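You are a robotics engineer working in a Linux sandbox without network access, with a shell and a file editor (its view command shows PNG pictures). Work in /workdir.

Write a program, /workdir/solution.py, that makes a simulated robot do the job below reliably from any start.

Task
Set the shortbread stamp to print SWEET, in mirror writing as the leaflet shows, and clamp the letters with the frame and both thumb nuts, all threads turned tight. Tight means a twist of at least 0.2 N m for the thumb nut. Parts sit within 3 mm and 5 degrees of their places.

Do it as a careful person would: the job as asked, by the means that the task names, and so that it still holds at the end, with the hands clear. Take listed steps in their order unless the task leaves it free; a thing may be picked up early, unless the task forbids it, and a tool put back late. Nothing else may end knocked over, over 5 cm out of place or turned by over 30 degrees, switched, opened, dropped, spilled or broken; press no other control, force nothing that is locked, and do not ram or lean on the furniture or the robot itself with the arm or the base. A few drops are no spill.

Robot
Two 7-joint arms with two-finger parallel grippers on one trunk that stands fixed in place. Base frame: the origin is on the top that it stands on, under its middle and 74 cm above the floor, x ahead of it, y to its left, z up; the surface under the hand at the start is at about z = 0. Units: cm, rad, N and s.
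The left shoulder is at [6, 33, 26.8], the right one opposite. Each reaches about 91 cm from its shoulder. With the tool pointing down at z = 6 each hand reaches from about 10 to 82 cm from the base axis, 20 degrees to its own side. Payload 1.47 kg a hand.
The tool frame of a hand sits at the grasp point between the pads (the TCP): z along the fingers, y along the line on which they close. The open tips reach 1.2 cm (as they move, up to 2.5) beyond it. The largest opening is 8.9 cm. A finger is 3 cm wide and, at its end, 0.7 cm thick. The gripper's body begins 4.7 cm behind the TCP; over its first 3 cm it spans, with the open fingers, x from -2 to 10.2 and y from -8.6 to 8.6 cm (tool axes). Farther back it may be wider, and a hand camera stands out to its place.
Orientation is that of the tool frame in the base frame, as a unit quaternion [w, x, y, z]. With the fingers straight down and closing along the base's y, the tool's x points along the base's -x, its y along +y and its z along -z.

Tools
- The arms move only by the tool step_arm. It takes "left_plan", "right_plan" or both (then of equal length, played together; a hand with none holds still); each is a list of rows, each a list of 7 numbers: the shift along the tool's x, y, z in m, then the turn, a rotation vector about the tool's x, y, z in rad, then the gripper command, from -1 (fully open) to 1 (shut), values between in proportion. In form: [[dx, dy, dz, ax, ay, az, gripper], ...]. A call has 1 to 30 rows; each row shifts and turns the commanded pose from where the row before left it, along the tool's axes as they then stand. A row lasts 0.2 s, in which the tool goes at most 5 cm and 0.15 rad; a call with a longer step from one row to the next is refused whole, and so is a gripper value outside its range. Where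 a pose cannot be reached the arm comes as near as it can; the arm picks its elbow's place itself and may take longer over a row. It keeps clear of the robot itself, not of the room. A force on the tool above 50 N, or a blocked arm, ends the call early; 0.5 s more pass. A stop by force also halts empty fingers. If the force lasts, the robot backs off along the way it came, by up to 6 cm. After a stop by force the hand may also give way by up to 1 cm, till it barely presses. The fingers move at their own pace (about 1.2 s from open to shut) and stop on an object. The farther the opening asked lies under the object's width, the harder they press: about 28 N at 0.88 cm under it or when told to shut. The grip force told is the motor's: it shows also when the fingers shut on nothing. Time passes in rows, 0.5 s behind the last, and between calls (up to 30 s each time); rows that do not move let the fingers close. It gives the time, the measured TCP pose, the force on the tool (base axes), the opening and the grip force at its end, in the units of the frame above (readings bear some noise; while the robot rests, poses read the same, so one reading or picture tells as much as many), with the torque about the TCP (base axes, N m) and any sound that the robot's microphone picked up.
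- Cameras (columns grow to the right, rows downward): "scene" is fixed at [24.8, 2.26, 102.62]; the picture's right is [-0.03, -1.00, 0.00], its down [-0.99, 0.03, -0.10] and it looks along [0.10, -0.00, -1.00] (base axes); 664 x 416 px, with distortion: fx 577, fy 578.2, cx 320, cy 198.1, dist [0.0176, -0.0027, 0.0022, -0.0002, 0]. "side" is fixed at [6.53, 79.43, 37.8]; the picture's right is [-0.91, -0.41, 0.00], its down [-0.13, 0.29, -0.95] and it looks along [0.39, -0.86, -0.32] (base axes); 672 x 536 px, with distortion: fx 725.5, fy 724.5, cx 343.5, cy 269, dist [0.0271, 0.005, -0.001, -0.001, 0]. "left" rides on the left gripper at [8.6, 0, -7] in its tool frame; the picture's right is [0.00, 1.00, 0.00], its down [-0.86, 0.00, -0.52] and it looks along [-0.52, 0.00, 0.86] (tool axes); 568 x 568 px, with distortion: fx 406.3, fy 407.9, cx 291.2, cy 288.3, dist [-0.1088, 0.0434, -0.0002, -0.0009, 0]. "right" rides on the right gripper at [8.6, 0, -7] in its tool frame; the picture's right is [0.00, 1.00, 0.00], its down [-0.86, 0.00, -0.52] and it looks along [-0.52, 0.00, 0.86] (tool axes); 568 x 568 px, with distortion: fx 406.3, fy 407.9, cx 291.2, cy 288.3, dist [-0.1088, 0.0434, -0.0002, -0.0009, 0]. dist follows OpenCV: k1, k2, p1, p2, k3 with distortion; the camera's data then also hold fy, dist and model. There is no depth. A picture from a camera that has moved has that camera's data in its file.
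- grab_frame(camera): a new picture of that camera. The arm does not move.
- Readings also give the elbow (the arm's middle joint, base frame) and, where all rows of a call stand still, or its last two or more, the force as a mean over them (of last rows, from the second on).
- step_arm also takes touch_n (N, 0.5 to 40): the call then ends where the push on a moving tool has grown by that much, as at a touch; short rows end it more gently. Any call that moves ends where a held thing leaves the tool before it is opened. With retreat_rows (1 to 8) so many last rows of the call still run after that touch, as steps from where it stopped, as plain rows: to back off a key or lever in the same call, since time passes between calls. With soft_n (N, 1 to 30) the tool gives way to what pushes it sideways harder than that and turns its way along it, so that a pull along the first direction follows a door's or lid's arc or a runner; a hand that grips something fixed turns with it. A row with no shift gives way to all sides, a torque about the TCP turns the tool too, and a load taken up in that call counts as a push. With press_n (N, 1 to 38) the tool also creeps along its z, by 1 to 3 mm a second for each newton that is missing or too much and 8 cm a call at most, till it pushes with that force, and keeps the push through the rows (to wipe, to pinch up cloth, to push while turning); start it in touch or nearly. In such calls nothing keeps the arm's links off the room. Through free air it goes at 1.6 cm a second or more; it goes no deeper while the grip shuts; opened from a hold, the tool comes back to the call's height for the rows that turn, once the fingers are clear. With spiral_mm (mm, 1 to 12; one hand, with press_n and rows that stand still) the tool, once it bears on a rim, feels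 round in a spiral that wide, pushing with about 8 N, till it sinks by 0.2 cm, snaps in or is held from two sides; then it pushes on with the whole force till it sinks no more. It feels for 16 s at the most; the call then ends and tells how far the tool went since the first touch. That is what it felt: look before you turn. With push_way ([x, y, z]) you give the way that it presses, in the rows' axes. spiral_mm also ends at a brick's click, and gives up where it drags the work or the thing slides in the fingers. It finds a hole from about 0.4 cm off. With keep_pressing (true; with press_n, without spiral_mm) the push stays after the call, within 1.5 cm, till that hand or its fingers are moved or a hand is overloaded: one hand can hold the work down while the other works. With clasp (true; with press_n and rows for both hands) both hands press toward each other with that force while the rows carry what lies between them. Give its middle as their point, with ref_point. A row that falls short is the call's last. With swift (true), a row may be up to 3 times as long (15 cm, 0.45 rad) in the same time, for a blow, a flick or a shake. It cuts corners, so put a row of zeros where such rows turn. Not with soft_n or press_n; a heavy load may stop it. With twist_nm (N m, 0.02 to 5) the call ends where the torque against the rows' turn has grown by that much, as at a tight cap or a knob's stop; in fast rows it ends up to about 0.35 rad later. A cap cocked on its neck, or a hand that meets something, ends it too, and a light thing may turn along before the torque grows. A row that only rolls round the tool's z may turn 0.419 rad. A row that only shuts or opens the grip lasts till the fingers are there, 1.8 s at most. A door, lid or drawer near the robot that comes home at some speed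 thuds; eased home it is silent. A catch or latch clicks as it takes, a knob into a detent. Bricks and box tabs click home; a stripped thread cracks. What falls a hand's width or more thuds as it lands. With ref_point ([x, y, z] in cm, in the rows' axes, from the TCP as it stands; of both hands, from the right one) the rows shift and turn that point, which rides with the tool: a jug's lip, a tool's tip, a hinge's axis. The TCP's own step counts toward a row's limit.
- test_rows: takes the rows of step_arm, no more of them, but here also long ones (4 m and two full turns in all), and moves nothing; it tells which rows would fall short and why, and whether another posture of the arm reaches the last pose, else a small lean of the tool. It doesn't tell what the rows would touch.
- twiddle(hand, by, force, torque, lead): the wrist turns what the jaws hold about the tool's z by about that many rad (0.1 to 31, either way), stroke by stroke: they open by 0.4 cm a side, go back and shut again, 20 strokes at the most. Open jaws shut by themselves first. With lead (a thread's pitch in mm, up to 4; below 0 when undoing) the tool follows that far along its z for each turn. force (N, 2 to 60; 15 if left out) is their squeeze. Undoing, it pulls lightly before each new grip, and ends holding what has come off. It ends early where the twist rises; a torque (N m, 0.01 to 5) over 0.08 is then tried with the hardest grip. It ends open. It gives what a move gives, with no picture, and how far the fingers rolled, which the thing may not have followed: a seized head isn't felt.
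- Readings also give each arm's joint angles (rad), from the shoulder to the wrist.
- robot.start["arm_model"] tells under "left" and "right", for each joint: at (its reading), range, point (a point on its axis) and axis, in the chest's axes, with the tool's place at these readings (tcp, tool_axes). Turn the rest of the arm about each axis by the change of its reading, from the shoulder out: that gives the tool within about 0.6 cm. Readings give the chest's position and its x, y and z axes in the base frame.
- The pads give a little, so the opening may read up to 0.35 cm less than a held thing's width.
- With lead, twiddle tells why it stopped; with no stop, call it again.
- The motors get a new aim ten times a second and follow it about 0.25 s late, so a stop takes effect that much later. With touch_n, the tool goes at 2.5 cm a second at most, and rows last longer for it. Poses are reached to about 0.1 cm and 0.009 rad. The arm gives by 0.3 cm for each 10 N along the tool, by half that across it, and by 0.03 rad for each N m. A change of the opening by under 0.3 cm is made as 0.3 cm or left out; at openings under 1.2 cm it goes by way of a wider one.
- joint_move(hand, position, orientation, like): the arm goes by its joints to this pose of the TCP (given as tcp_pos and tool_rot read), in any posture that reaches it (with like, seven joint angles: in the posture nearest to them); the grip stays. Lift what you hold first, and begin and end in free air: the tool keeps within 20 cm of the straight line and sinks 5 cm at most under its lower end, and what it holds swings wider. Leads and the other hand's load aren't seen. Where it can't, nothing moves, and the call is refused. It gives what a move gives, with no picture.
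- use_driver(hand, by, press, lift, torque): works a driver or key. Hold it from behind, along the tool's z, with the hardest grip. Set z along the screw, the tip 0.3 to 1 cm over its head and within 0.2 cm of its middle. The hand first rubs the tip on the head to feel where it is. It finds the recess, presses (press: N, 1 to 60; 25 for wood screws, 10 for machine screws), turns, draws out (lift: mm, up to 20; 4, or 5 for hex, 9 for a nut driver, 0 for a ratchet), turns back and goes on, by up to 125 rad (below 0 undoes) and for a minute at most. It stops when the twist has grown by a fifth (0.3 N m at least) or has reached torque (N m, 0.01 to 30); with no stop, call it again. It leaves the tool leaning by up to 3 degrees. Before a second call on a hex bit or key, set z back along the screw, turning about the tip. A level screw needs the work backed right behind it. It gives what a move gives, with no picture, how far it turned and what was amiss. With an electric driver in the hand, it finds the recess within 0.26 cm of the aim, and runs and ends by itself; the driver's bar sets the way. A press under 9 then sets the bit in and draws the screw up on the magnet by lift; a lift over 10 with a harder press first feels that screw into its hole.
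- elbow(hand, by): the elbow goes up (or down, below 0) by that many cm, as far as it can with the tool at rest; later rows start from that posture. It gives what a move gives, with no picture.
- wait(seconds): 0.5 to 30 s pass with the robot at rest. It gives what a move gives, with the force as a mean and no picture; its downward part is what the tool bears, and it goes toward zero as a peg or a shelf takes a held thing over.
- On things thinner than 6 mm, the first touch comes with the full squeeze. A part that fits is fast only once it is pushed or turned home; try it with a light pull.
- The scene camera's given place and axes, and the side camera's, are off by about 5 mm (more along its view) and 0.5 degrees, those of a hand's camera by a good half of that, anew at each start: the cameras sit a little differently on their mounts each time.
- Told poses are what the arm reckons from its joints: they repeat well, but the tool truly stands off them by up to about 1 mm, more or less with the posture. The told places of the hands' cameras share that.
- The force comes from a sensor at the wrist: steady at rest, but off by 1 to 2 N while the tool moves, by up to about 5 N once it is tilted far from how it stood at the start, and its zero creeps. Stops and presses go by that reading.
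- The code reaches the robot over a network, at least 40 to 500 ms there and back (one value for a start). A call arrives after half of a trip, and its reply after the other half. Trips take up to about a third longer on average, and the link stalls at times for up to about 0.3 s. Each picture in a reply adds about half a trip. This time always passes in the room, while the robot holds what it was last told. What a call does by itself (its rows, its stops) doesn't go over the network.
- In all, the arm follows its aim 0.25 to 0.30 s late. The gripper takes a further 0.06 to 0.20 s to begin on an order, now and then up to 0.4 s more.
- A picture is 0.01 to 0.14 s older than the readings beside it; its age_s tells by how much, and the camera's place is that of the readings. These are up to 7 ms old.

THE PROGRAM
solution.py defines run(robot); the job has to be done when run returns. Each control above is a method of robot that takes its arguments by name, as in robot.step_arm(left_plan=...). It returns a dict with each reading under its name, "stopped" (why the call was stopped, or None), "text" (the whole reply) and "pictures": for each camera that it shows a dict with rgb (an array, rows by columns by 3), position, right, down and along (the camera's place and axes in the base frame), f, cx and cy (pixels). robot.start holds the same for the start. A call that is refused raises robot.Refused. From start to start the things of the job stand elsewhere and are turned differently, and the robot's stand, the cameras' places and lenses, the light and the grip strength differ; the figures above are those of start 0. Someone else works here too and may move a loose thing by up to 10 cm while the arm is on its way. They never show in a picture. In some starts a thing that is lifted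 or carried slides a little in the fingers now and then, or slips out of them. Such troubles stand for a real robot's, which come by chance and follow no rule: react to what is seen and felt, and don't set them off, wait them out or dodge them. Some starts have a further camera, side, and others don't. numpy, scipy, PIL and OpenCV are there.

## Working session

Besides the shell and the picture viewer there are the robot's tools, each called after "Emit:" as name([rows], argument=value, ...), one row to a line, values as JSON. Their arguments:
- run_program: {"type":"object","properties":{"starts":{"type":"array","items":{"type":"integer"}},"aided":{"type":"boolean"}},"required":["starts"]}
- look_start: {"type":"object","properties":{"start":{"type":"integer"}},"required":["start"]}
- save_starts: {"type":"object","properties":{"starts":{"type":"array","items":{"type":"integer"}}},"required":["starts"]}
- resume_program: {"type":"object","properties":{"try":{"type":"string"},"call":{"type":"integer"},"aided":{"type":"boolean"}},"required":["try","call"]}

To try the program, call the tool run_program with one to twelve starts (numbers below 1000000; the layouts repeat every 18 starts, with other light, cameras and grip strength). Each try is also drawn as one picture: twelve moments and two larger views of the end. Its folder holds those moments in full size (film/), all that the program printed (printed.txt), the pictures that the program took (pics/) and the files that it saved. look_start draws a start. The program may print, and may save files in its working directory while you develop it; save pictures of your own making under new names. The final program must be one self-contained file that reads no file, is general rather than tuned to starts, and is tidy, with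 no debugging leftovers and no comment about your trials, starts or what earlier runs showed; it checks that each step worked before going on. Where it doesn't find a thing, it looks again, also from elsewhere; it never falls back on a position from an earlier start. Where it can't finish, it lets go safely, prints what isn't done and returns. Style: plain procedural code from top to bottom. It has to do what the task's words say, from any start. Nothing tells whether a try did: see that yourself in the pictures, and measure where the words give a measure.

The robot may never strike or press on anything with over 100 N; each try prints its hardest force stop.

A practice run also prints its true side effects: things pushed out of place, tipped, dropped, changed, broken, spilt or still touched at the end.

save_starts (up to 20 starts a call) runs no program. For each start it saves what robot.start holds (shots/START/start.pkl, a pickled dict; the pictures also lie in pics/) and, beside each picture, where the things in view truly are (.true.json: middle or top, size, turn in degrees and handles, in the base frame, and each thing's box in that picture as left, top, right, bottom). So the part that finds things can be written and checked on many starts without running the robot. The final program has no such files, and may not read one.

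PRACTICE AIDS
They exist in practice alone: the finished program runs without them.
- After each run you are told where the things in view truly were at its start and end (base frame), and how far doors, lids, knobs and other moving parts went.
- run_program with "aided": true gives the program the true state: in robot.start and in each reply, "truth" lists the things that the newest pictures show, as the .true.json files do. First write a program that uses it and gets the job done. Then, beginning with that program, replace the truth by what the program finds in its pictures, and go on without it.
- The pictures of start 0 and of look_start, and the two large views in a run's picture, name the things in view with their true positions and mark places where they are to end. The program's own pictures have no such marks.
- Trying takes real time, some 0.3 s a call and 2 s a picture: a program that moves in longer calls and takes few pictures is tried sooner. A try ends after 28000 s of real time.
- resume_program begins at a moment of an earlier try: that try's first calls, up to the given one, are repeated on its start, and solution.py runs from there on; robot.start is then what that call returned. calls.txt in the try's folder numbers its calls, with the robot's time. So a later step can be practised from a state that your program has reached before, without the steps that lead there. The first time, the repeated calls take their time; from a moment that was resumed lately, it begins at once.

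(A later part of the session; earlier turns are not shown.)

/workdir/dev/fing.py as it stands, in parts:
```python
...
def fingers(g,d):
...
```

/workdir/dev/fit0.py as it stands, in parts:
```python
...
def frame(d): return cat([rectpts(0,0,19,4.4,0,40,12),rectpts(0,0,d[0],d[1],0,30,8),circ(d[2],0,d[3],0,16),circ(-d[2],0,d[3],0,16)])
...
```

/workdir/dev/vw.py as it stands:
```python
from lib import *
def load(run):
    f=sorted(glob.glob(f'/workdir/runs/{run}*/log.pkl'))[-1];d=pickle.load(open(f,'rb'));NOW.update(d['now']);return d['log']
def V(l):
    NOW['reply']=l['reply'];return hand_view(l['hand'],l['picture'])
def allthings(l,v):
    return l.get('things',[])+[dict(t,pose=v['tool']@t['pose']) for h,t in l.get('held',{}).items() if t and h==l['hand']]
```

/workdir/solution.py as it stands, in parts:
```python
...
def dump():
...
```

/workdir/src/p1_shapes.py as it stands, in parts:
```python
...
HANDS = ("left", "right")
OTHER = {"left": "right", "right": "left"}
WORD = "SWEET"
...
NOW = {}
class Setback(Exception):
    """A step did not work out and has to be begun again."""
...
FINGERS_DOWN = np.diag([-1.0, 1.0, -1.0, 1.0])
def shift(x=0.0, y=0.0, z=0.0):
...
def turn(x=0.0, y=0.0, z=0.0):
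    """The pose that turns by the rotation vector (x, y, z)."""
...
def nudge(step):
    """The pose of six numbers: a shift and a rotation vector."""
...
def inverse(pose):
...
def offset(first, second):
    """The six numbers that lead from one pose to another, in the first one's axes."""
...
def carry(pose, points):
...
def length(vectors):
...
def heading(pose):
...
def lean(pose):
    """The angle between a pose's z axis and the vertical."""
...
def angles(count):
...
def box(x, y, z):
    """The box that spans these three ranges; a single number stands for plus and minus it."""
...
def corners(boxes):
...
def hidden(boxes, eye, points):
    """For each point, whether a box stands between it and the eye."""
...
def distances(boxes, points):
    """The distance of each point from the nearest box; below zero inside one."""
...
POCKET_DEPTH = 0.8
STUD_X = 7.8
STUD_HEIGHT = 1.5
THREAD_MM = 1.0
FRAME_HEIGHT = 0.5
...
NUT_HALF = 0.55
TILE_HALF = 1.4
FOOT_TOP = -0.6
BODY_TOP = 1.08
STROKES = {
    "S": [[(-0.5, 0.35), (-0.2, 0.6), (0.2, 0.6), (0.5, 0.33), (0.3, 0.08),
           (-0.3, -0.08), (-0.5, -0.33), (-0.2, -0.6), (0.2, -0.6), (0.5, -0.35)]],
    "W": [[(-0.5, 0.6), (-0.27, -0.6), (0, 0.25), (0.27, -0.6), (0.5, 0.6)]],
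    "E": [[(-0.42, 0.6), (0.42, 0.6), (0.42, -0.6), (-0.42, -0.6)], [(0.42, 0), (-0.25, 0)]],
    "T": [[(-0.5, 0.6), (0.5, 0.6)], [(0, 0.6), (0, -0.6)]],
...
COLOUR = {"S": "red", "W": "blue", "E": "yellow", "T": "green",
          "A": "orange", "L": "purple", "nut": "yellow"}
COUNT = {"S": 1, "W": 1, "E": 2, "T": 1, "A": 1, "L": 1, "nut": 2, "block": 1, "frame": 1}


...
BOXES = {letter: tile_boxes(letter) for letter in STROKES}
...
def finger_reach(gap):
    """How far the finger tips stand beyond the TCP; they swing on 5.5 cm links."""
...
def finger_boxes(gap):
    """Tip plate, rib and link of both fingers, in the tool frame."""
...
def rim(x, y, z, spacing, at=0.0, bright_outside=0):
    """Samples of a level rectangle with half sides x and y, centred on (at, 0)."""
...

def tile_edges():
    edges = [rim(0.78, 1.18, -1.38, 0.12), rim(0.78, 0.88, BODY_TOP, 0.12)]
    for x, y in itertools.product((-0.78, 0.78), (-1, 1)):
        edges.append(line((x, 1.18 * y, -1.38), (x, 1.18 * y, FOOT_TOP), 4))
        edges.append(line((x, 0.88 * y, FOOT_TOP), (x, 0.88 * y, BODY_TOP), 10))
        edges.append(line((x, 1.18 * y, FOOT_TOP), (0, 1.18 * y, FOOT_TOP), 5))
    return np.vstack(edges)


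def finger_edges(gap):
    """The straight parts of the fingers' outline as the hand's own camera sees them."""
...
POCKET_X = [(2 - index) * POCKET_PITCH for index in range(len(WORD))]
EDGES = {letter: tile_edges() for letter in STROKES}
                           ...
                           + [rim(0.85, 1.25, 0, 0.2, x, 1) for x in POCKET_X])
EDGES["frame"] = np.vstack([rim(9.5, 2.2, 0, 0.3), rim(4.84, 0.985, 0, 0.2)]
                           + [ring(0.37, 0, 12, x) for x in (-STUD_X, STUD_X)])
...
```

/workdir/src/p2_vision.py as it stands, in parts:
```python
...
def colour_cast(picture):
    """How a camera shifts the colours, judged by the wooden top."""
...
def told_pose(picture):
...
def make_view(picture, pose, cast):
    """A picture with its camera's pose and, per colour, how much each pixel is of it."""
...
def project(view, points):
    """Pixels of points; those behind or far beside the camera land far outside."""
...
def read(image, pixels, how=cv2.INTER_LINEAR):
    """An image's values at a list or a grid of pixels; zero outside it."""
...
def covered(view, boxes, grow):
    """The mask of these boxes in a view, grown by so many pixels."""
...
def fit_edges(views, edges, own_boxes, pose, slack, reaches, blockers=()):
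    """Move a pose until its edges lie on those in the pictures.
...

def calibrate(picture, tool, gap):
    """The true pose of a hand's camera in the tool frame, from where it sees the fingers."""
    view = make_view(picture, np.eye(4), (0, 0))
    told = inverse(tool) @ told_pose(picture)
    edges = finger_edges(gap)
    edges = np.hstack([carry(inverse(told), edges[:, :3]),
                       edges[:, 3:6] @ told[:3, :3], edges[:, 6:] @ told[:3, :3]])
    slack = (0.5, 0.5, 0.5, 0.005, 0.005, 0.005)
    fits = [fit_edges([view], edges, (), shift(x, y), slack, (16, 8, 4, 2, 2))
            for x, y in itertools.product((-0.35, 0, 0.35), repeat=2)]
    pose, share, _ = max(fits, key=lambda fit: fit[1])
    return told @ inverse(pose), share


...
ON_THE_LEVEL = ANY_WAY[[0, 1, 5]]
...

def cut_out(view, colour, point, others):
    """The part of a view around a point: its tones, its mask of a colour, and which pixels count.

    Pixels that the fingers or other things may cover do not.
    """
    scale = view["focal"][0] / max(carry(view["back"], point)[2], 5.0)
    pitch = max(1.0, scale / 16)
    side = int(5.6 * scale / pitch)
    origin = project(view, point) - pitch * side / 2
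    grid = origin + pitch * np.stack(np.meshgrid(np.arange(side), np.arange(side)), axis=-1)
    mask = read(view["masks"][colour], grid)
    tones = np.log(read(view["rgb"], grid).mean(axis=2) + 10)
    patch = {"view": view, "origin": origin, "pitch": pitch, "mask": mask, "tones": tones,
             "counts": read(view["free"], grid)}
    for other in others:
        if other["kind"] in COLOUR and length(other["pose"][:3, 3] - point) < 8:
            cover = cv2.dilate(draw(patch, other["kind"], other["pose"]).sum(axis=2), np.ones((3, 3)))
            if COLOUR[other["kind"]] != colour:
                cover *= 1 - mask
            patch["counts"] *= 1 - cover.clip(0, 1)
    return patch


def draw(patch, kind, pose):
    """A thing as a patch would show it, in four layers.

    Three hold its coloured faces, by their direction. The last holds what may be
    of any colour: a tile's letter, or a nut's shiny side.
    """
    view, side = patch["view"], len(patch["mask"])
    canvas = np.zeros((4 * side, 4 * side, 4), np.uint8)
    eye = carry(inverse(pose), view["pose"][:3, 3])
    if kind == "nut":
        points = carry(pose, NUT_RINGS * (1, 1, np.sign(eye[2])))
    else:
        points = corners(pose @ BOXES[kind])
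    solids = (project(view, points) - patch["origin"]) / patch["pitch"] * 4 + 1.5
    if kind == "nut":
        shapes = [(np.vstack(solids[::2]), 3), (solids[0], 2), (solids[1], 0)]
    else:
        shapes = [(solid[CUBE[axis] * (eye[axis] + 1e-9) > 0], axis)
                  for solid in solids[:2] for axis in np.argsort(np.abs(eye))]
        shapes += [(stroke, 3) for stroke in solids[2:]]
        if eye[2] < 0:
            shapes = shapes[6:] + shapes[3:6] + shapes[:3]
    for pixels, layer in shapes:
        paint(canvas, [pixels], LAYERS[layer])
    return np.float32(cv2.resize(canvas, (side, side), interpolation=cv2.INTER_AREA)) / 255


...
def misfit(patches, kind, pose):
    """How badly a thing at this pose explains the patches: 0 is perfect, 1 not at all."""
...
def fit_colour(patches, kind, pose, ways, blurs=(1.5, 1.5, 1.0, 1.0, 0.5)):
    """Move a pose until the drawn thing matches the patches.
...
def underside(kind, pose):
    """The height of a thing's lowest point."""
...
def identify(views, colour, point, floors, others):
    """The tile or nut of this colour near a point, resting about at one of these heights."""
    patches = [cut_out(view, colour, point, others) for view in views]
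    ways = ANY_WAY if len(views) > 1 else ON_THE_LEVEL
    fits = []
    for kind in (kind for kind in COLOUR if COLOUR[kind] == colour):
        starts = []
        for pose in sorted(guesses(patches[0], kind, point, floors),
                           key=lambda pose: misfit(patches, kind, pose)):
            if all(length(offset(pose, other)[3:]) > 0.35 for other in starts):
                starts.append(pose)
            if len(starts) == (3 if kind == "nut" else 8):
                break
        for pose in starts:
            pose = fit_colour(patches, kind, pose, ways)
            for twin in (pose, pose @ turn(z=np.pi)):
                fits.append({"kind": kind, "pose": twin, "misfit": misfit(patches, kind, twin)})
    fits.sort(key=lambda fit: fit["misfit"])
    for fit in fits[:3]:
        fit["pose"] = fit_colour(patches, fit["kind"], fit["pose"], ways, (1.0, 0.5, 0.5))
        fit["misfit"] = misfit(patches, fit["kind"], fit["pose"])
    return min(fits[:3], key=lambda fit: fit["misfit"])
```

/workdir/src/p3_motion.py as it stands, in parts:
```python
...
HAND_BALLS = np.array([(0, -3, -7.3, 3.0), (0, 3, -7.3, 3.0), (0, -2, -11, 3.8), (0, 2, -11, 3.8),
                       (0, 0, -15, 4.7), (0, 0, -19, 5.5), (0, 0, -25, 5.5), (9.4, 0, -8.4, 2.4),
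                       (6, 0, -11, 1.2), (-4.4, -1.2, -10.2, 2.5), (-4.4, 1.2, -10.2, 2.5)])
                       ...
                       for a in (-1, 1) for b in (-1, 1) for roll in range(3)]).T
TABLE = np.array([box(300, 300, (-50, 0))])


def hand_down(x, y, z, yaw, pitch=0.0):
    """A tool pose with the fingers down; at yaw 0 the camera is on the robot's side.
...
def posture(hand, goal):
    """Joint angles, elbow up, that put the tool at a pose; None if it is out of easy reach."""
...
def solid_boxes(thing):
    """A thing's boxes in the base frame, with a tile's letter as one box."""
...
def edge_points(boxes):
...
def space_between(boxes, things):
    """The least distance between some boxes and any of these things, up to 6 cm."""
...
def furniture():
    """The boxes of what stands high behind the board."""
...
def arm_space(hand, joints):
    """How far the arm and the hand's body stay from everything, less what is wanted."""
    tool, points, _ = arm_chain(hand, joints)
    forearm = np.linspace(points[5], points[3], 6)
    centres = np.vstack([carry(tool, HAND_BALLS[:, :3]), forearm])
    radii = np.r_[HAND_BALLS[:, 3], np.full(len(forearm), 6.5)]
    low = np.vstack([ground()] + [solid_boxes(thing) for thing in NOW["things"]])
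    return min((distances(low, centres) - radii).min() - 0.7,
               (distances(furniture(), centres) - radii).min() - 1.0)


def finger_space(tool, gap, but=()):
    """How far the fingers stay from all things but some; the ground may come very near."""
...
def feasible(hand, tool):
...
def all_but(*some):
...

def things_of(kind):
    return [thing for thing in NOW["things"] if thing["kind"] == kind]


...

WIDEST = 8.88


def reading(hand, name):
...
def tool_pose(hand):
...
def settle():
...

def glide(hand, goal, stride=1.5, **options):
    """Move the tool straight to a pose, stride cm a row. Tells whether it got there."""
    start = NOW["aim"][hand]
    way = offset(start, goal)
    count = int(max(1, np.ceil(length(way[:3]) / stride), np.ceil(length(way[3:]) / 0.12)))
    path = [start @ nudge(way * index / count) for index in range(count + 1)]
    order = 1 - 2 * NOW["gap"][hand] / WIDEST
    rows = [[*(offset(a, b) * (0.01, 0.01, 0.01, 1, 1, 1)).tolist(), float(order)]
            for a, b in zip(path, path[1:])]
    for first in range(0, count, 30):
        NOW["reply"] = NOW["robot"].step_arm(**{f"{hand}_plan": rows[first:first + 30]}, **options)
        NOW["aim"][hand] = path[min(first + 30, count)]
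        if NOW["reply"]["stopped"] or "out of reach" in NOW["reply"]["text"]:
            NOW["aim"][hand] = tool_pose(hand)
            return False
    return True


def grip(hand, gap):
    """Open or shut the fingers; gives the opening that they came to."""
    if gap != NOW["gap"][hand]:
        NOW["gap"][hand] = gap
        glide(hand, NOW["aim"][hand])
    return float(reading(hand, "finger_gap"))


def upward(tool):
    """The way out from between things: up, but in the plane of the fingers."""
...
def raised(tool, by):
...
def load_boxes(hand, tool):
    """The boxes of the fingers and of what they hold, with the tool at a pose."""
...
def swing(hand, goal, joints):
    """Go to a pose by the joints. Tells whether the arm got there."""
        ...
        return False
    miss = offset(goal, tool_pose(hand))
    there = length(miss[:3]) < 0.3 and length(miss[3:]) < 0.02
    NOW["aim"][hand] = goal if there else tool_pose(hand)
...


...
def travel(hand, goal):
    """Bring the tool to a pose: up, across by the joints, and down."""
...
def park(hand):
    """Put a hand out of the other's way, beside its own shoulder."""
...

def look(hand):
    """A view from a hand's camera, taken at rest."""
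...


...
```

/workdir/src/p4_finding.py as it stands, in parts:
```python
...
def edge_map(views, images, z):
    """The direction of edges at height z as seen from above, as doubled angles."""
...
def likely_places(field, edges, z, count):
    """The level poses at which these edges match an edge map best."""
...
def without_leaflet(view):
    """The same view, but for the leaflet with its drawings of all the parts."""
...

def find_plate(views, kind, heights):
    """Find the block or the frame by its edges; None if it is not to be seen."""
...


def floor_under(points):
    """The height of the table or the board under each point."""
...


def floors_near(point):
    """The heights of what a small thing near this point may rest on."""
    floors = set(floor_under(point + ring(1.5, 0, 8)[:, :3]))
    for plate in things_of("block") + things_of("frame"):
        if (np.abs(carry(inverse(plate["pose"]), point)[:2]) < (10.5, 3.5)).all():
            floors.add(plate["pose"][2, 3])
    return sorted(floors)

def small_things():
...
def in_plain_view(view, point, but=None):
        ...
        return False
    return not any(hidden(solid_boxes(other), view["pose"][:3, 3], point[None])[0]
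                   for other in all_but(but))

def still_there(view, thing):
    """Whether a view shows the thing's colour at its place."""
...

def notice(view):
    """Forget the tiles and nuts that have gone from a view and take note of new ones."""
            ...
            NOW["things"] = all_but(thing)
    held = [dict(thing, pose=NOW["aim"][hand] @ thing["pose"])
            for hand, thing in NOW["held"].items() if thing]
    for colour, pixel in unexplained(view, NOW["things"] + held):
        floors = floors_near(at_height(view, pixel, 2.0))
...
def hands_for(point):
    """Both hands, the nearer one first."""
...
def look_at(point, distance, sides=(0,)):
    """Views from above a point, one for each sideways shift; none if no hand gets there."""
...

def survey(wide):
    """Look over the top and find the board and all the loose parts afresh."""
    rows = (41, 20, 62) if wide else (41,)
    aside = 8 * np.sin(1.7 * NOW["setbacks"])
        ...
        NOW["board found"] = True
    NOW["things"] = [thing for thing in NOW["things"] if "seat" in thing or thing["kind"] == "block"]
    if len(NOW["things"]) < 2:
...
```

Emit:
resume_program(try="010_start6", call=222)

```text
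start 6: the program ran to its end; ended at 575 s after 28 calls; force stops 0; side effects: stamp block is still touched; stamp nut0 is still touched; picture: runs/012_start6/film.png
truly, at the start (base frame, cm): stamp block middle [42.8, 10.2, 2.8], turned -89.0 degrees; red letter tile middle [35.9, 22.9, 1.4], turned 176.0 degrees; blue letter tile middle [31.0, 16.3, 1.4], turned 109.0 degrees; yellow letter tile middle [35.9, 33.8, 1.4], turned -56.0 degrees; yellow letter tile middle [48.6, 52.5, 1.4], turned 129.0 degrees; green letter tile middle [30.3, 23.9, 1.4], turned 40.0 degrees; letter frame middle [50.3, -11.2, 2.3], turned -89.0 degrees; thumb nut middle [49.6, 10.3, 1.4], turned 94.0 degrees; thumb nut middle [38.2, -15.2, 1.4], turned -131.0 degrees; stamp leaflet middle [63.4, 10.5, 13.3], turned -89.0 degrees; teal work board middle [45.8, 10.3, 1.0], turned -89.0 degrees; orange letter tile middle [40.9, 39.2, 2.2], turned -89.0 degrees; purple letter tile middle [49.5, 33.8, 2.2], turned 1.0 degrees
truly, at the end (base frame, cm): stamp block middle [42.6, 10.2, 2.8], turned -89.0 degrees; red letter tile middle [39.1, 6.8, 1.9], turned -172.0 degrees; blue letter tile middle [42.7, 8.3, 3.8], turned -89.0 degrees; yellow letter tile middle [42.6, 10.2, 3.8], turned -89.0 degrees; yellow letter tile middle [42.5, 12.2, 3.8], turned -90.0 degrees; green letter tile middle [42.5, 14.1, 3.8], turned -89.0 degrees; letter frame middle [42.6, 10.2, 3.5], turned -89.0 degrees; thumb nut middle [42.7, 2.4, 4.3], turned 117.0 degrees; teal work board middle [45.8, 10.3, 1.0], turned -89.0 degrees; purple letter tile middle [49.5, 33.8, 2.2], turned 1.0 degrees; orange letter tile middle [40.9, 39.2, 2.2], turned -89.0 degrees; stamp leaflet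 middle [63.4, 10.5, 13.3], turned -89.0 degrees
0.04, 0.08, -0.06]
   > 558.8 twiddle fingers rolled: 2.059 | strokes: 4 | stopped: the twist at the wrist rose to the torque asked for
tw 558.8 [42.72, 2.42, 6.66] [-0.3, 0.0, -0.2] [0.01, -0.07, 0.0] 3.78 0.368 L [0.6, 0.6, -0.5] [-0.31, 0.04, -0.17]
shut 560.1 [42.72, 2.44, 6.66] [-0.2, 0.8, 0.0] [-0.09, -0.09, 0.04] 2.5 0.367 L [1.2, 0.5, -0.6] [-0.08, 0.12, -0.08]
turn 560.9 [42.66, 2.41, 6.66] [-0.7, 0.2, -0.1] [0.16, -0.07, 0.32] 2.5 0.375 L [1.1, 0.5, -0.6] [-0.27, 0.03, -0.29]
turn 561.7 [42.64, 2.42, 6.66] [-0.4, -0.1, -0.3] [0.04, -0.06, 0.43] 2.5 0.393 L [1.7, 0.5, -0.5] [-0.26, 0.12, -0.34]
turn 562.5 [42.63, 2.43, 6.66] [0.0, 0.3, -0.3] [0.01, -0.07, 0.41] 2.5 0.417 L [0.8, 1.0, 0.0] [-0.33, 0.04, -0.39]
turn 563.3 [42.64, 2.43, 6.66] [-1.9, 0.7, 0.1] [0.07, 0.0, 0.36] 2.5 0.431 L [1.4, 0.8, -0.5] [-0.32, 0.1, -0.37]
turn 564.1 [42.66, 2.43, 6.66] [-0.5, 0.5, -0.2] [-0.02, -0.04, 0.28] 2.53 0.45 L [0.6, 0.9, -0.2] [-0.25, 0.03, -0.32]
turn 565.0 [42.66, 2.43, 6.66] [-0.8, 0.0, 0.5] [-0.03, -0.1, 0.3] 2.53 0.468 L [0.9, 0.7, -0.4] [-0.11, 0.1, -0.18]
open 565.9 [42.69, 2.4, 6.65] [-0.4, 0.0, -0.1] [0.02, -0.08, 0.01] 3.52 0.475 L [0.2, 0.4, -0.4] [-0.27, 0.05, -0.16]
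shut 567.3 [42.69, 2.43, 6.66] [0.4, 1.0, 0.0] [0.16, 0.01, 0.11] 2.53 0.475 L [0.6, 0.0, -0.4] [-0.27, 0.09, -0.26]
back 568.1 [42.71, 2.43, 6.66] [0.2, 0.5, 0.2] [-0.03, -0.07, -0.07] 2.53 0.459 L [-0.4, 0.3, -0.3] [0.02, 0.09, -0.09]
back 568.9 [42.71, 2.43, 6.66] [-0.2, 0.0, 0.3] [0.01, -0.07, -0.04] 2.53 0.443 L [0.3, 0.1, -0.5] [-0.01, 0.18, -0.06]
back 569.7 [42.71, 2.43, 6.65] [-0.3, 0.2, -0.2] [0.0, -0.08, 0.0] 2.5 0.401 L [-0.3, 0.4, -0.2] [0.03, 0.09, -0.03]
back 570.5 [42.71, 2.44, 6.65] [-0.2, -0.1, 0.4] [-0.03, -0.05, -0.06] 2.43 0.365 L [0.6, 0.6, -0.4] [-0.18, 0.1, -0.08]
back 571.3 [42.71, 2.41, 6.65] [-0.1, 0.0, 0.2] [0.14, -0.01, -0.17] 2.43 0.312 L [-0.2, 0.7, -0.4] [-0.48, 0.01, -0.12]
back 572.1 [42.74, 2.4, 6.65] [1.1, 0.6, -0.1] [-0.03, -0.13, -0.36] 2.5 0.264 L [-1.0, 0.1, 0.3] [-0.08, 0.13, 0.06]
back 572.9 [42.71, 2.39, 6.64] [1.6, -0.9, -0.2] [0.0, 0.0, -0.26] 2.5 0.188 L [-0.7, 0.7, -0.4] [-0.47, 0.01, 0.01]
back 573.7 [42.69, 2.4, 6.64] [0.4, -0.8, 0.3] [0.05, 0.02, -0.13] 2.5 0.108 L [-0.4, 1.5, -0.4] [-0.35, 0.02, -0.05]
back 574.5 [42.68, 2.41, 6.64] [0.4, -0.5, -0.2] [0.02, -0.15, 0.0] 2.5 0.016 L [0.4, 2.1, -0.4] [0.0, 0.3, -0.1]
back 575.4 [42.67, 2.4, 6.64] [-0.9, -0.8, 0.4] [0.03, -0.1, 0.04] 2.5 -0.079 L [0.5, 2.4, -0.4] [-0.44, 0.08, -0.18]
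```

```bash
cd /workdir && head -9 runs/012_start6/printed.txt; python -c "
import cv2
im=cv2.imread('runs/012_start6/film.png');print(im.shape);cv2.imwrite('dev/m1.png',cv2.resize(im,None,fx=.8,fy=.8,interpolation=cv2.INTER_AREA))"
```

```text
True 5.3257414664702525
4.99
held 396.0 [42.76, 2.43, 7.25] [-0.2, -0.3, 0.4] [0.12, -0.01, 0.01] 2.56 -2.379 L [0.7, 0.8, -0.2] [-0.26, -0.04, 0.04]
   > 460.3 twiddle fingers rolled: 20.001 | strokes: 7
tw 460.3 [42.66, 2.46, 6.9] [-0.2, 0.3, -0.1] [-0.04, -0.05, 0.01] 3.84 1.871 L [0.3, 1.2, -0.1] [-0.45, 0.02, -0.18]
   > 524.4 twiddle fingers rolled: 17.104 | strokes: 6
tw 524.4 [42.71, 2.45, 6.69] [-0.4, 0.0, -0.1] [0.02, -0.07, 0.01] 3.87 3.065 L [-0.1, 1.2, -0.2] [-0.04, 0.08, -0.06]
   > 558.8 twiddle fingers rolled: 2.059 | strokes: 4 | stopped: the twist at the wrist rose to the torque asked for
tw 558.8 [42.72, 2.42, 6.66] [-0.3, 0.0, -0.2] [0.01, -0.07, 0.0] 3.78 0.368 L [0.6, 0.6, -0.5] [-0.31, 0.04, -0.17]
(1000, 1280, 3)
```

View /workdir/dev/m1.png

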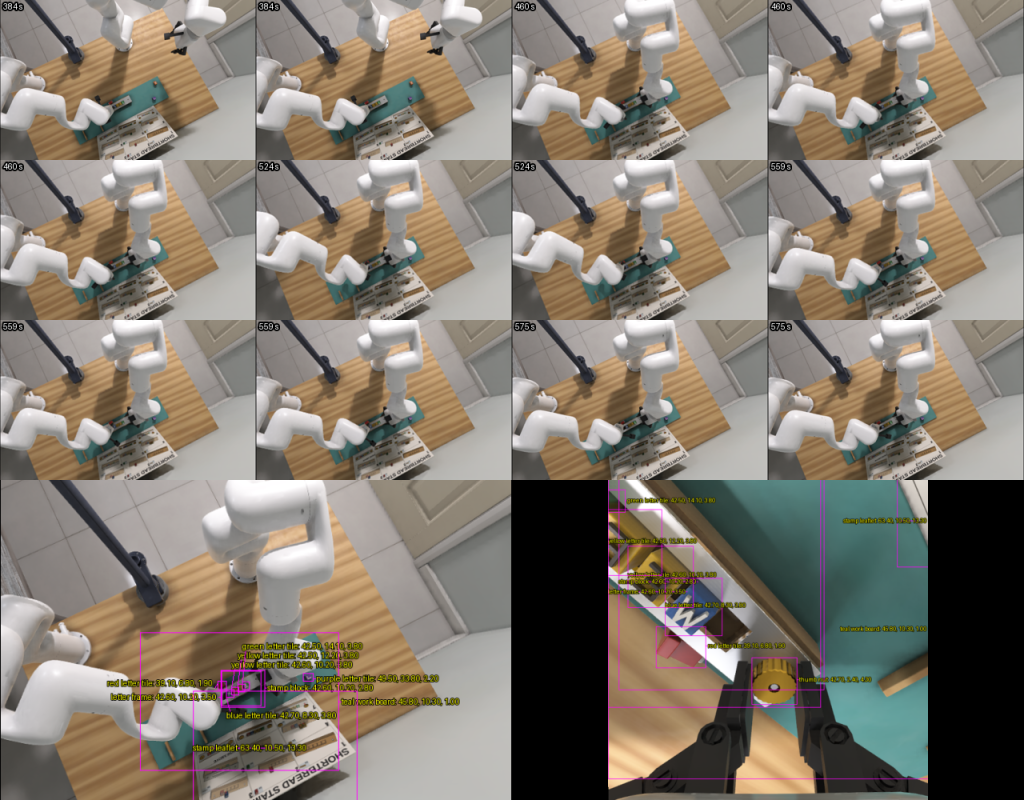

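```bash
cd /workdir && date && python - <<'E'
p='src/p1_shapes.py';s=open(p).read()
s=s.replace('''COUNT = {"S": 1, "W": 1, "E": 2, "T": 1, "A": 1, "L": 1, "nut": 2, "block": 1, "frame": 1}\n''','')
s=s.replace('''EDGES["frame"] = np.vstack([rim(9.5, 2.2, 0, 0.3), rim(4.84, 0.985, 0, 0.2)]''','''EDGES["frame"] = np.vstack([rim(9.5, 2.2, 0, 0.3), rim(4.84, 0.985, 0, 0.2)]''')
s=s.replace('''def tile_edges():''','''def moved_edges(pose, edges):
    return np.hstack([carry(pose, edges[:, :3]),
                      edges[:, 3:6] @ pose[:3, :3].T, edges[:, 6:] @ pose[:3, :3].T])


def tile_edges():''')
s+='''
# The leaflet's steps: each part with its seat in the block's frame. Seen from
# above, the word runs from right to left.
STEPS = ([(letter, shift(x, 0, TILE_HALF - POCKET_DEPTH)) for letter, x in zip(WORD, POCKET_X)]
         + [("frame", shift(z=FRAME_HEIGHT))]
         + [("nut", shift(x, 0, FRAME_HEIGHT + NUT_HALF)) for x in (STUD_X, -STUD_X)])
'''
open(p,'w').write(s)

p='src/p2_vision.py';s=open(p).read()
old=s[s.index('def calibrate'):s.index('    slack = (0.5, 0.5, 0.5, 0.005')]
s=s.replace(old,'''def calibrate(picture, told, gap):
    """The true pose of a hand's camera in the tool frame, from where it sees the fingers."""
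    view = make_view(picture, np.eye(4), (0, 0))
    edges = moved_edges(inverse(told), finger_edges(gap))
''')
old=s[s.index('             "counts": read(view["free"], grid)}'):s.index('def draw(')]
s=s.replace(old,'''             "counts": read(view["free"], grid), "sunk to": -np.inf}
    for other in others:
        if other["kind"] in COLOUR:
            if length(other["pose"][:3, 3] - point) > 8:
                continue
            cover = draw(patch, other["kind"], other["pose"]).sum(axis=2).clip(0, 1)
        elif over(other, point):
            if other["kind"] == "block" or "seat" in other:
                patch["sunk to"] = max(patch["sunk to"], other["pose"][2, 3])
            continue
        else:
            cover = read(covered(view, other["pose"] @ BOXES[other["kind"]], 0), grid)
        cover = cv2.dilate(cover, np.ones((3, 3)))
        patch["counts"] *= 1 - (cover if COLOUR.get(other["kind"]) == colour else cover * (1 - mask))
    return patch


''')
s=s.replace('''def cut_out(''','''def over(plate, point, margin=0.0):
    """Whether a point lies within the outline of the block or the frame."""
    return (np.abs(carry(inverse(plate["pose"]), point)[:2]) < np.add((9.5, 2.5), margin)).all()


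def cut_out(''')
s=s.replace('''    solids = (project(view, points) - patch["origin"])''','''    points[..., 2] = np.maximum(points[..., 2], patch["sunk to"])
    solids = (project(view, points) - patch["origin"])''')
s=s.replace('''            pose = fit_colour(patches, kind, pose, ways)
            for twin in (pose, pose @ turn(z=np.pi)):
                fits.append({"kind": kind, "pose": twin, "misfit": misfit(patches, kind, twin)})
''','''            pose = fit_colour(patches, kind, pose, ways)
            if kind == "nut":
                twins = [pose if pose[2, 2] > 0 else pose @ turn(x=np.pi)]
            else:
                twins = [pose, pose @ turn(z=np.pi)]
            fits += [{"kind": kind, "pose": twin, "misfit": misfit(patches, kind, twin)}
                     for twin in twins]
''')
open(p,'w').write(s)

p='src/p3_motion.py';s=open(p).read()
s=s.replace('''               (distances(furniture(), centres) - radii).min() - 1.0)''','''               (distances(furniture(), centres) - radii).min() - 1.0,
               (centres[:, 0] - radii)[:len(HAND_BALLS)].min() - TRUNK_FRONT)''')
s=s.replace('''TABLE = np.array([box(300, 300, (-50, 0))])
''','''TABLE = np.array([box(300, 300, (-50, 0))])
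TRUNK_FRONT = 8.0
''')
old=s[s.index('def glide('):s.index('def grip(')]
s=s.replace(old,'''def check_load(hand):
    """Raise a setback if what the hand held has left its fingers."""
    held = NOW["held"][hand]
    if held and ("left the tool" in NOW["reply"]["text"]
                 or reading(hand, "finger_gap") < held["width"] - 0.6):
        NOW["held"][hand] = None
        NOW["aim"][hand] = tool_pose(hand)
        raise Setback(f"the {name_of(held['kind'])} slipped out of the fingers")


def play(hand, steps, **options):
    """Run rows, each given as the six numbers of a nudge. Tells whether they ran to their end."""
    order = 1 - 2 * NOW["gap"][hand] / WIDEST
    rows = [[*np.multiply(step, (0.01, 0.01, 0.01, 1, 1, 1)).tolist(), float(order)] for step in steps]
    NOW["reply"] = NOW["robot"].step_arm(**{f"{hand}_plan": rows}, **options)
    NOW["aim"][hand] = tool_pose(hand)
    check_load(hand)
    return not NOW["reply"]["stopped"] and "out of reach" not in NOW["reply"]["text"]


def glide(hand, goal, stride=1.5, **options):
    """Move the tool straight to a pose, stride cm a row. Tells whether it got there."""
    start = NOW["aim"][hand]
    way = offset(start, goal)
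    count = int(max(1, np.ceil(length(way[:3]) / stride), np.ceil(length(way[3:]) / 0.12)))
    path = [start @ nudge(way * index / count) for index in range(count + 1)]
    steps = [offset(here, there) for here, there in zip(path, path[1:])]
    for first in range(0, count, 30):
        if not play(hand, steps[first:first + 30], **options):
            return False
    NOW["aim"][hand] = goal
    return True


''')
s=s.replace('''    miss = offset(goal, tool_pose(hand))
    there =''','''    check_load(hand)
    miss = offset(goal, tool_pose(hand))
    there =''')
s=s.replace('''def things_of(kind):''','''def name_of(kind):
    return f"{kind} tile" if kind in STROKES else kind


def things_of(kind):''')
s=s[:s.index('def look(hand)')]+'''def refine_mount(hand, picture):
    """Learn from a picture of the open fingers how the camera sits, unless that is well known."""
    if NOW["mount fit"][hand] < 0.93 and NOW["gap"][hand] == WIDEST:
        mount, share = calibrate(picture, NOW["told mount"][hand], float(reading(hand, "finger_gap")))
        if share > NOW["mount fit"][hand]:
            NOW["mount"][hand], NOW["mount fit"][hand] = mount, share


def hand_view(hand, picture):
    """The view of a hand's picture; the picture's axes tell the tool's turn most finely."""
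    tool = told_pose(picture) @ inverse(NOW["told mount"][hand])
    tool[:3, 3] = reading(hand, "tcp_pos")
    view = make_view(picture, tool @ NOW["mount"][hand], NOW["cast"][hand])
    view["tool"] = tool
    view["free"] = 1 - covered(view, tool @ finger_boxes(float(reading(hand, "finger_gap"))), 2)
    view["free"][-BODY_ROWS:] = 0
    return view


def look(hand):
    """A view from a hand's camera, taken at rest."""
    settle()
    check_load(hand)
    picture = NOW["robot"].grab_frame(camera=hand)["pictures"][hand]
    refine_mount(hand, picture)
    return hand_view(hand, picture)
'''
s=s.replace('''WIDEST = 8.88
''','''WIDEST = 8.88
BODY_ROWS = 25  # the gripper's body may show in so many rows at the foot of a picture
''')
open(p,'w').write(s)

p='src/p4_finding.py';s=open(p).read()
old=s[s.index('def find_plate'):s.index('def floor_under')]
s=s.replace(old,'''def seated():
    return [thing for thing in NOW["things"] if "seat" in thing]


def shape_of(kind):
    """Edges and boxes of a thing; the block's include those of all that is seated on it."""
    parts = seated() if kind == "block" else []
    edges, boxes = EDGES[kind], BOXES[kind]
    for part in parts:
        if part["kind"] == "frame":
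            edges = np.vstack([edges[edges[:, 2] > 0], moved_edges(part["seat"], EDGES["frame"])])
        elif part["kind"] in STROKES:
            in_pocket = (np.abs(edges[:, :2] - part["seat"][:2, 3]) < (0.9, 1.3)).all(axis=1)
            edges = np.vstack([edges[~in_pocket], moved_edges(part["seat"], rim(0.78, 0.88, BODY_TOP, 0.4))])
        boxes = np.vstack([boxes, solid_boxes(dict(part, pose=part["seat"]))])
    return edges, boxes


def set_pose(thing, pose):
    """Note a thing's pose; what is seated on the block goes along with it."""
    thing["pose"] = pose
    if thing["kind"] == "block":
        for part in seated():
            part["pose"] = pose @ part["seat"]


def fit_plate(views, kind, pose, blockers=()):
    """Fit the block or the frame, which may lie aslant, from a rough pose."""
    edges, boxes = shape_of(kind)
    fits = [fit_edges(views, edges, boxes, pose @ turn(x, y), (0.5, 0.5, 0.5, 0.1, 0.1, 0.1),
                      (7, 5, 4, 3, 3, 2, 2), blockers)
            for x, y in ((0, 0), (0.3, 0), (-0.3, 0), (0, 0.15), (0, -0.15))]
    return max(fits, key=lambda fit: fit[2] * (1.03 if fit is fits[0] else 1))


def find_plate(views, kind):
    """Search the views for the block or the frame. Gives its pose, or None."""
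    views = [without_leaflet(view) for view in views]
    images = [np.log(view["rgb"] + 15) for view in views]
    edges = shape_of(kind)[0]
    best, most = None, 0.5 * len(edges)
    for z in (3.2, 2.4) if kind == "block" else (2.5, 1.0, 4.5):
        for pose in likely_places(edge_map(views, images, z), edges, z, 3):
            points = carry(pose, edges[:, :3])
            view = max(views, key=lambda view: read(view["free"], project(view, points)).mean()
                       - 0.01 * length((view["pose"] - pose)[:3, 3]))
            pose, _, good = fit_plate([view], kind, pose)
            if good > most and colour_share(view, kind, pose) > 0.5:
                best, most = pose, good
        if most > 0.75 * len(edges):
            break
    return best


def colour_share(view, kind, pose):
    """How much of a plate's top shows its own colour: the frame is grey, the bare block wooden."""
    framed = kind == "frame" or any(part["kind"] == "frame" for part in seated())
    pixels = project(view, carry(pose, rim(9.0, 1.75, 0, 0.5)[:, :3]))
    grey, wood = (read(view["masks"][name], pixels) for name in ("grey", "wood"))
    own, rival = (grey, wood) if framed else (wood, grey)
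    free = read(view["free"], pixels)
    return (((own > 0.3) & (own > rival - 0.3)) * free).sum() / (free.sum() + 1)


''')
s=s.replace('''    for plate in things_of("block") + things_of("frame"):
        if (np.abs(carry(inverse(plate["pose"]), point)[:2]) < (10.5, 3.5)).all():
            floors.add(plate["pose"][2, 3])
    return sorted(floors)''','''    for block in things_of("block"):
        if over(block, point, -1.0):
            floors = {block["pose"][2, 3] - POCKET_DEPTH}
    for plate in things_of("block") + things_of("frame"):
        if over(plate, point, 1.0):
            floors.add(plate["pose"][2, 3])
    return sorted(floors)''')
s=s.replace('''    return not any(hidden(solid_boxes(other), view["pose"][:3, 3], point[None])[0]
                   for other in all_but(but))''','''    return not any(hidden(solid_boxes(other), view["pose"][:3, 3], point[None] + (0, 0, 0.6))[0]
                   for other in all_but(but))''')
s=s.replace('''    held = [dict(thing, pose=NOW["aim"][hand] @ thing["pose"])
            for hand, thing in NOW["held"].items() if thing]
''','''    held = in_hands()
''').replace('''def notice(view):''','''def in_hands():
    return [dict(held, pose=tool_pose(hand) @ held["pose"])
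            for hand, held in NOW["held"].items() if held]


def notice(view):''')
s=s[:s.index('    NOW["things"] = [thing for thing in NOW["things"] if "seat" in thing or')]+'''    pose = find_plate(views, "block")
    NOW["things"] = things_of("block") + seated() if seated() else []
    if pose is not None:
        if not seated():
            NOW["things"] = [{"kind": "block"}]
        set_pose(NOW["things"][0], max((pose, pose @ turn(z=np.pi)),
                                       key=lambda twin: letters_seen(views, twin)))
    if not things_of("frame"):
        pose = find_plate(views, "frame")
        NOW["things"] += [] if pose is None else [{"kind": "frame", "pose": pose}]
    for view in views:
        notice(view)


def letters_seen(views, pose):
    """How much of the seated tiles' colours shows where they would be with the block at a pose."""
    return sum(read(view["masks"][COLOUR[part["kind"]]],
                    project(view, carry(pose @ part["seat"], rim(0.6, 0.7, 0.9, 0.3)[:, :3]))).sum()
               for view in views for part in seated() if part["kind"] in STROKES)


def come_to_rest(kind, pose):
    """The pose of resting on the table or the board that a measured pose comes close to, if any."""
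    for rest in RESTS if kind in STROKES else RESTS[:1]:
        between = pose @ inverse(rest)
        level = resting(kind, shift(*pose[:2, 3]) @ turn(z=heading(between)) @ rest)
        if lean(between) < 0.17 and abs(level[2, 3] - pose[2, 3]) < 0.25:
            return level
    return None


def resting(kind, pose):
    """The same pose, set down on the table or the board."""
    rounding = 0.04 if kind in STROKES else 0.0
    return shift(z=floor_under(pose[:3, 3]) + rounding - underside(kind, pose)) @ pose


def in_front_of(thing):
    """The boxes of all that may hide a thing, drawn a little large."""
    others = all_but(thing, *(seated() if thing["kind"] == "block" else ())) + in_hands()
    return [part @ np.diag([1.1, 1.1, 1.1, 1] if other["kind"] in COLOUR else np.ones(4))
            for other in others for part in solid_boxes(other)]


def track(view, plate):
    """Follow a small move of the block or the frame over its support. Tells whether it is seen."""
    edges, boxes = shape_of(plate["kind"])
    fits = [fit_edges([view], edges, boxes, plate["pose"] @ shift(0, y), (0.3, 0.3, 0.03, 1e-4, 1e-4, 0.03),
                      reaches, in_front_of(plate))
            for y, reaches in ((0, (5, 3, 2, 2)), (0.15, (10, 6, 4, 2, 2)), (-0.15, (10, 6, 4, 2, 2)))]
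    pose, share, good = max(fits, key=lambda fit: fit[2])
    if share < 0.5 or good < 25:
        return False
    set_pose(plate, pose)
    return True


def inspect_plate(plate):
    """Look closely, from two sides, at the block or the frame."""
    views = look_at(plate["pose"][:3, 3], 27, (-5, 5))
    if views:
        pose, share, good = fit_plate(views, plate["kind"], plate["pose"], in_front_of(plate))
        if share > 0.5 and good > 120:
            set_pose(plate, pose)
            return views
    raise Setback(f"the {plate['kind']} is not where it was")


def inspect(point):
    """Look closely, from two sides, at the tiles and nuts around a point."""
    views = look_at(point, 19, (-6, 6))
    for block in things_of("block"):
        if over(block, point, 1.0) and not any([track(view, block) for view in views]):
            raise Setback("the block is not where it was")
    for view in views:
        notice(view)
    for thing in small_things():
        middle, colour = thing["pose"][:3, 3], COLOUR[thing["kind"]]
        if length((middle - point)[:2]) > 6:
            continue
        if views:
            thing.update(identify(views, colour, middle, floors_near(middle), all_but(thing)))
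        if not views or thing["misfit"] > 0.5:
            NOW["things"] = all_but(thing)
            continue
        level = come_to_rest(thing["kind"], thing["pose"])
        thing.update(inspected=True, level=level is not None)
        if level is not None:
            patches = [cut_out(view, colour, level[:3, 3], all_but(thing)) for view in views]
            thing["pose"] = fit_colour(patches, thing["kind"], level, ON_THE_LEVEL)


def find(kind, near):
    """The loose part of a kind that lies nearest to a point, after a close look at it."""
    for _ in range(5):
        loose = [thing for thing in things_of(kind) if "seat" not in thing]
        alike = [thing for thing in small_things()
                 if COLOUR[thing["kind"]] == COLOUR.get(kind) and "inspected" not in thing]
        if not loose + alike:
            break
        thing = min(loose or alike, key=lambda thing: length(thing["pose"][:3, 3] - near))
        if kind in COLOUR:
            inspect(thing["pose"][:3, 3])
        else:
            inspect_plate(thing)
        if any(thing is other for other in things_of(kind)):
            return thing
    NOW["look wide"] = True
    raise Setback(f"no {name_of(kind)} is to be seen")
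'''
s=s.replace("def survey(wide):","def survey():").replace("if wide else (41,)",'if NOW["look wide"] else (41,)')
open(p,'w').write(s)
E
cat > src/p5_handling.py <<'E'


# ------------------------------------------------------ taking and putting down
# A grasp is a dict: the thing's kind, its pose in the tool frame and its width.

OPENING = 1.0   # how much wider than a thing the fingers open
SQUEEZE = 1.0   # how much narrower they are told to shut
HOVER = 3.5     # the height of the last look before going down
NUT_WIDTH = 2.55


def straight_grasp(kind, width, x, depth, twist=0.0):
    """From straight above, with the thing's origin at x and the tips that deep under it."""
    pose = shift(x, 0, finger_reach(width) - depth) @ FINGERS_DOWN @ turn(z=twist)
    return {"kind": kind, "pose": pose, "width": width}


def mounting_grasps(kind):
    """The grasps with which a part can be put on the block.

    A tile is held off the fingers' middle, so that they miss its seated neighbour.
    """
    if kind == "frame":
        return [straight_grasp(kind, 4.4, 0, depth) for depth in (0.65, 0.36)]
    if kind == "nut":
        return [straight_grasp(kind, NUT_WIDTH, 0, 0.3, np.pi / 2)]
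    return [straight_grasp(kind, 1.8, -0.8, 0.15)]


def twins(kind):
    """The turns about its own axis after which a part looks the same."""
    count = {"nut": 12, "S": 2, "frame": 2, "block": 2}.get(kind, 1)
    return [turn(z=angle) for angle in angles(count)]


def tool_for(pose, grasp):
    return pose @ inverse(grasp["pose"])


def room_for(thing, pose, grasp):
    """The open fingers' distance from all else, with the thing at a pose."""
    tool = tool_for(pose, grasp)
    return min(finger_space(raised(tool, up), grasp["width"] + OPENING, [thing]) for up in (0, 1.5))


def reaches(hand, tool):
    return feasible(hand, tool) and feasible(hand, raised(tool, HOVER + 2))


def slanted_grasps(thing, twist, pitch):
    """Grasps of a tile or nut that close along one of its directions, each with its pad contact."""
    kind, pose = thing["kind"], thing["pose"] @ turn(z=twist)
    if kind == "nut":
        width, face = NUT_WIDTH, itertools.product((-0.3, 0, 0.3), [0], np.linspace(-0.5, 0.5, 7))
    else:
        width = 1.8 if abs(np.cos(twist)) > 0.5 else 1.6
        face = itertools.product(np.linspace(-0.7, 0.7, 7), [0], np.linspace(-0.5, 1.0, 7))
    face = np.array(list(face))
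    middle = shift(*carry(pose, face.mean(axis=0)))
    middle[:3, 1:3] = np.c_[pose[:3, 1], -upward(pose)]
    middle[:3, 0] = np.cross(middle[:3, 1], middle[:3, 2])
    tip, options = finger_reach(width), []
    for x, depth in itertools.product(np.linspace(-1.2, 1.2, 13), np.linspace(-0.2, 0.7, 10)):
        tool = middle @ turn(y=pitch) @ shift(x, 0, depth - tip)
        on_pad = carry(inverse(tool) @ pose, face)
        contact = ((np.abs(on_pad[:, 0]) < 1.5) & (on_pad[:, 2] < tip - 0.1)).mean()
        tips = carry(tool, [(-1.6, 0, tip), (1.6, 0, tip)])
        on_foot = kind != "nut" and carry(inverse(pose), tips)[:, 2].min() < FOOT_TOP + 0.1
        if contact > 0.2 and not on_foot and tips[:, 2].min() > underside(kind, pose) + 0.08:
            grasp = {"kind": kind, "pose": inverse(tool) @ thing["pose"], "width": width}
            options.append((min(contact, 0.65) - 0.03 * abs(x) - 0.2 * abs(pitch), grasp))
    options.sort(key=lambda option: -option[0])
    return options[::1 + len(options) // 14]


def any_grasps(thing):
    """The best grasp of a thing from each direction, best first."""
    kind = thing["kind"]
    if kind in COLOUR:
        groups = [slanted_grasps(thing, twist, pitch) for twist in angles(12 if kind == "nut" else 4)
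                  if abs((thing["pose"] @ turn(z=twist))[2, 1]) < 0.5
                  for pitch in (0, 0.4, -0.4, -0.55)]
    else:
        width, depths = (5.0, (1.7, 1.1)) if kind == "block" else (4.4, (0.8, 0.36))
        groups = [[(0.3 * depth - 0.08 * abs(x), straight_grasp(kind, width, x, depth, twist))
                   for x in (0, 1.5, -1.5, 3, -3, 4.5, -4.5) for depth in depths] for twist in (0, np.pi)]
    least = max(0.12 - 0.06 * NOW["failures"], -0.2)
    best = []
    for group in groups:
        rooms = [room_for(thing, thing["pose"], grasp) for _, grasp in group]
        rated = [(merit + min(room, 0.45) - 0.3 * abs(tool_for(thing["pose"], grasp)[2, 1]), grasp)
                 for (merit, grasp), room in zip(group, rooms) if room > least]
        best += sorted(rated, key=lambda option: -option[0])[:1]
    return [grasp for _, grasp in sorted(best, key=lambda option: -option[0])]


def firm_under(kind, pose):
    """Whether a thing at this pose would lie well on the board or well off it."""
    half = (2.5, 2.5) if kind in COLOUR else (9.0, 1.8)
    return np.ptp(floor_under(carry(pose, rim(*half, 0, 0.8)[:, :3]))) == 0


def free_spots(thing):
    """Level poses on the board and in front of it with room for a thing, the handiest first."""
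    kind, rated = thing["kind"], []
    middle = carry(NOW["board"], (0, -3, 0)) * (1, 0.7, 1)
    for x, y in itertools.product(range(-28, 29, 2), (1, -1, -3, -5, -12, -14, -16, -18)):
        pose = resting(kind, NOW["board"] @ shift(x, y))
        if pose[0, 3] < 25 or not firm_under(kind, pose):
            continue
        boxes = solid_boxes({"kind": kind, "pose": pose})
        room = min(space_between(boxes, all_but(thing)),
                   distances(NOW["board"] @ BOXES["board"][1:], edge_points(boxes)).min() + 1)
        way = length(pose[:3, 3] - middle) + 0.6 * length((pose - thing["pose"])[:3, 3])
        if room > 1.5:
            rated.append((way - 6 * min(room, 4.5), pose))
    spots = []
    for _, pose in sorted(rated, key=lambda option: option[0]):
        if all(length((pose - other)[:2, 3]) > 3 for other in spots):
            spots.append(pose)
    return spots[:20]


def landing(hand, thing, grasp, rest, spots, suits=None):
    """A pose at which a hand can put down what it holds so, in this way of resting; or None."""
    kind = thing["kind"]
    tool = tool_for(shift(z=-underside(kind, rest)) @ rest, grasp)
    drop = max(0, 0.15 - corners(tool @ finger_boxes(grasp["width"]))[..., 2].min())
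    body = (carry(tool, HAND_BALLS[:, :3])[:, 2] - HAND_BALLS[:, 3]).min() + drop
    if body < 0.6 or abs(tool[2, 1]) > 0.3 or drop > (1.5 if kind == "nut" else 0.6):
        return None
    for spot in spots:
        yaws = angles(12 if kind in COLOUR else 2)
        poses = [resting(kind, spot @ turn(z=yaw) @ rest) for yaw in yaws]
        for pose in sorted(poses, key=lambda pose: -tool_for(pose, grasp)[1, 1]):
            let_go = shift(z=drop) @ pose
            if (reaches(hand, tool_for(let_go, grasp)) and room_for(thing, let_go, grasp) > 0.4
                    and (suits is None or suits(pose))):
                return pose
    return None


def hover_over(hand, thing, grasp):
    park(OTHER[hand])
    grip(hand, grasp["width"] + OPENING)
    travel(hand, raised(tool_for(thing["pose"], grasp), HOVER))


def sight(hand, thing):
    """Take a last look at a thing from just above it and correct its place."""
    view, kind = look(hand), thing["kind"]
    if kind not in COLOUR:
        there = track(view, thing)
    else:
        patch = cut_out(view, COLOUR[kind], thing["pose"][:3, 3], all_but(thing))
        ways = ON_THE_LEVEL[:2] if kind == "nut" else ON_THE_LEVEL
        pose = fit_colour([patch], kind, thing["pose"], ways)
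        if lean(pose) < 0.02:
            slack = (0.1, 0.1, 1e-3, 1e-5, 1e-5, 1e-5 if kind == "nut" else 0.03)
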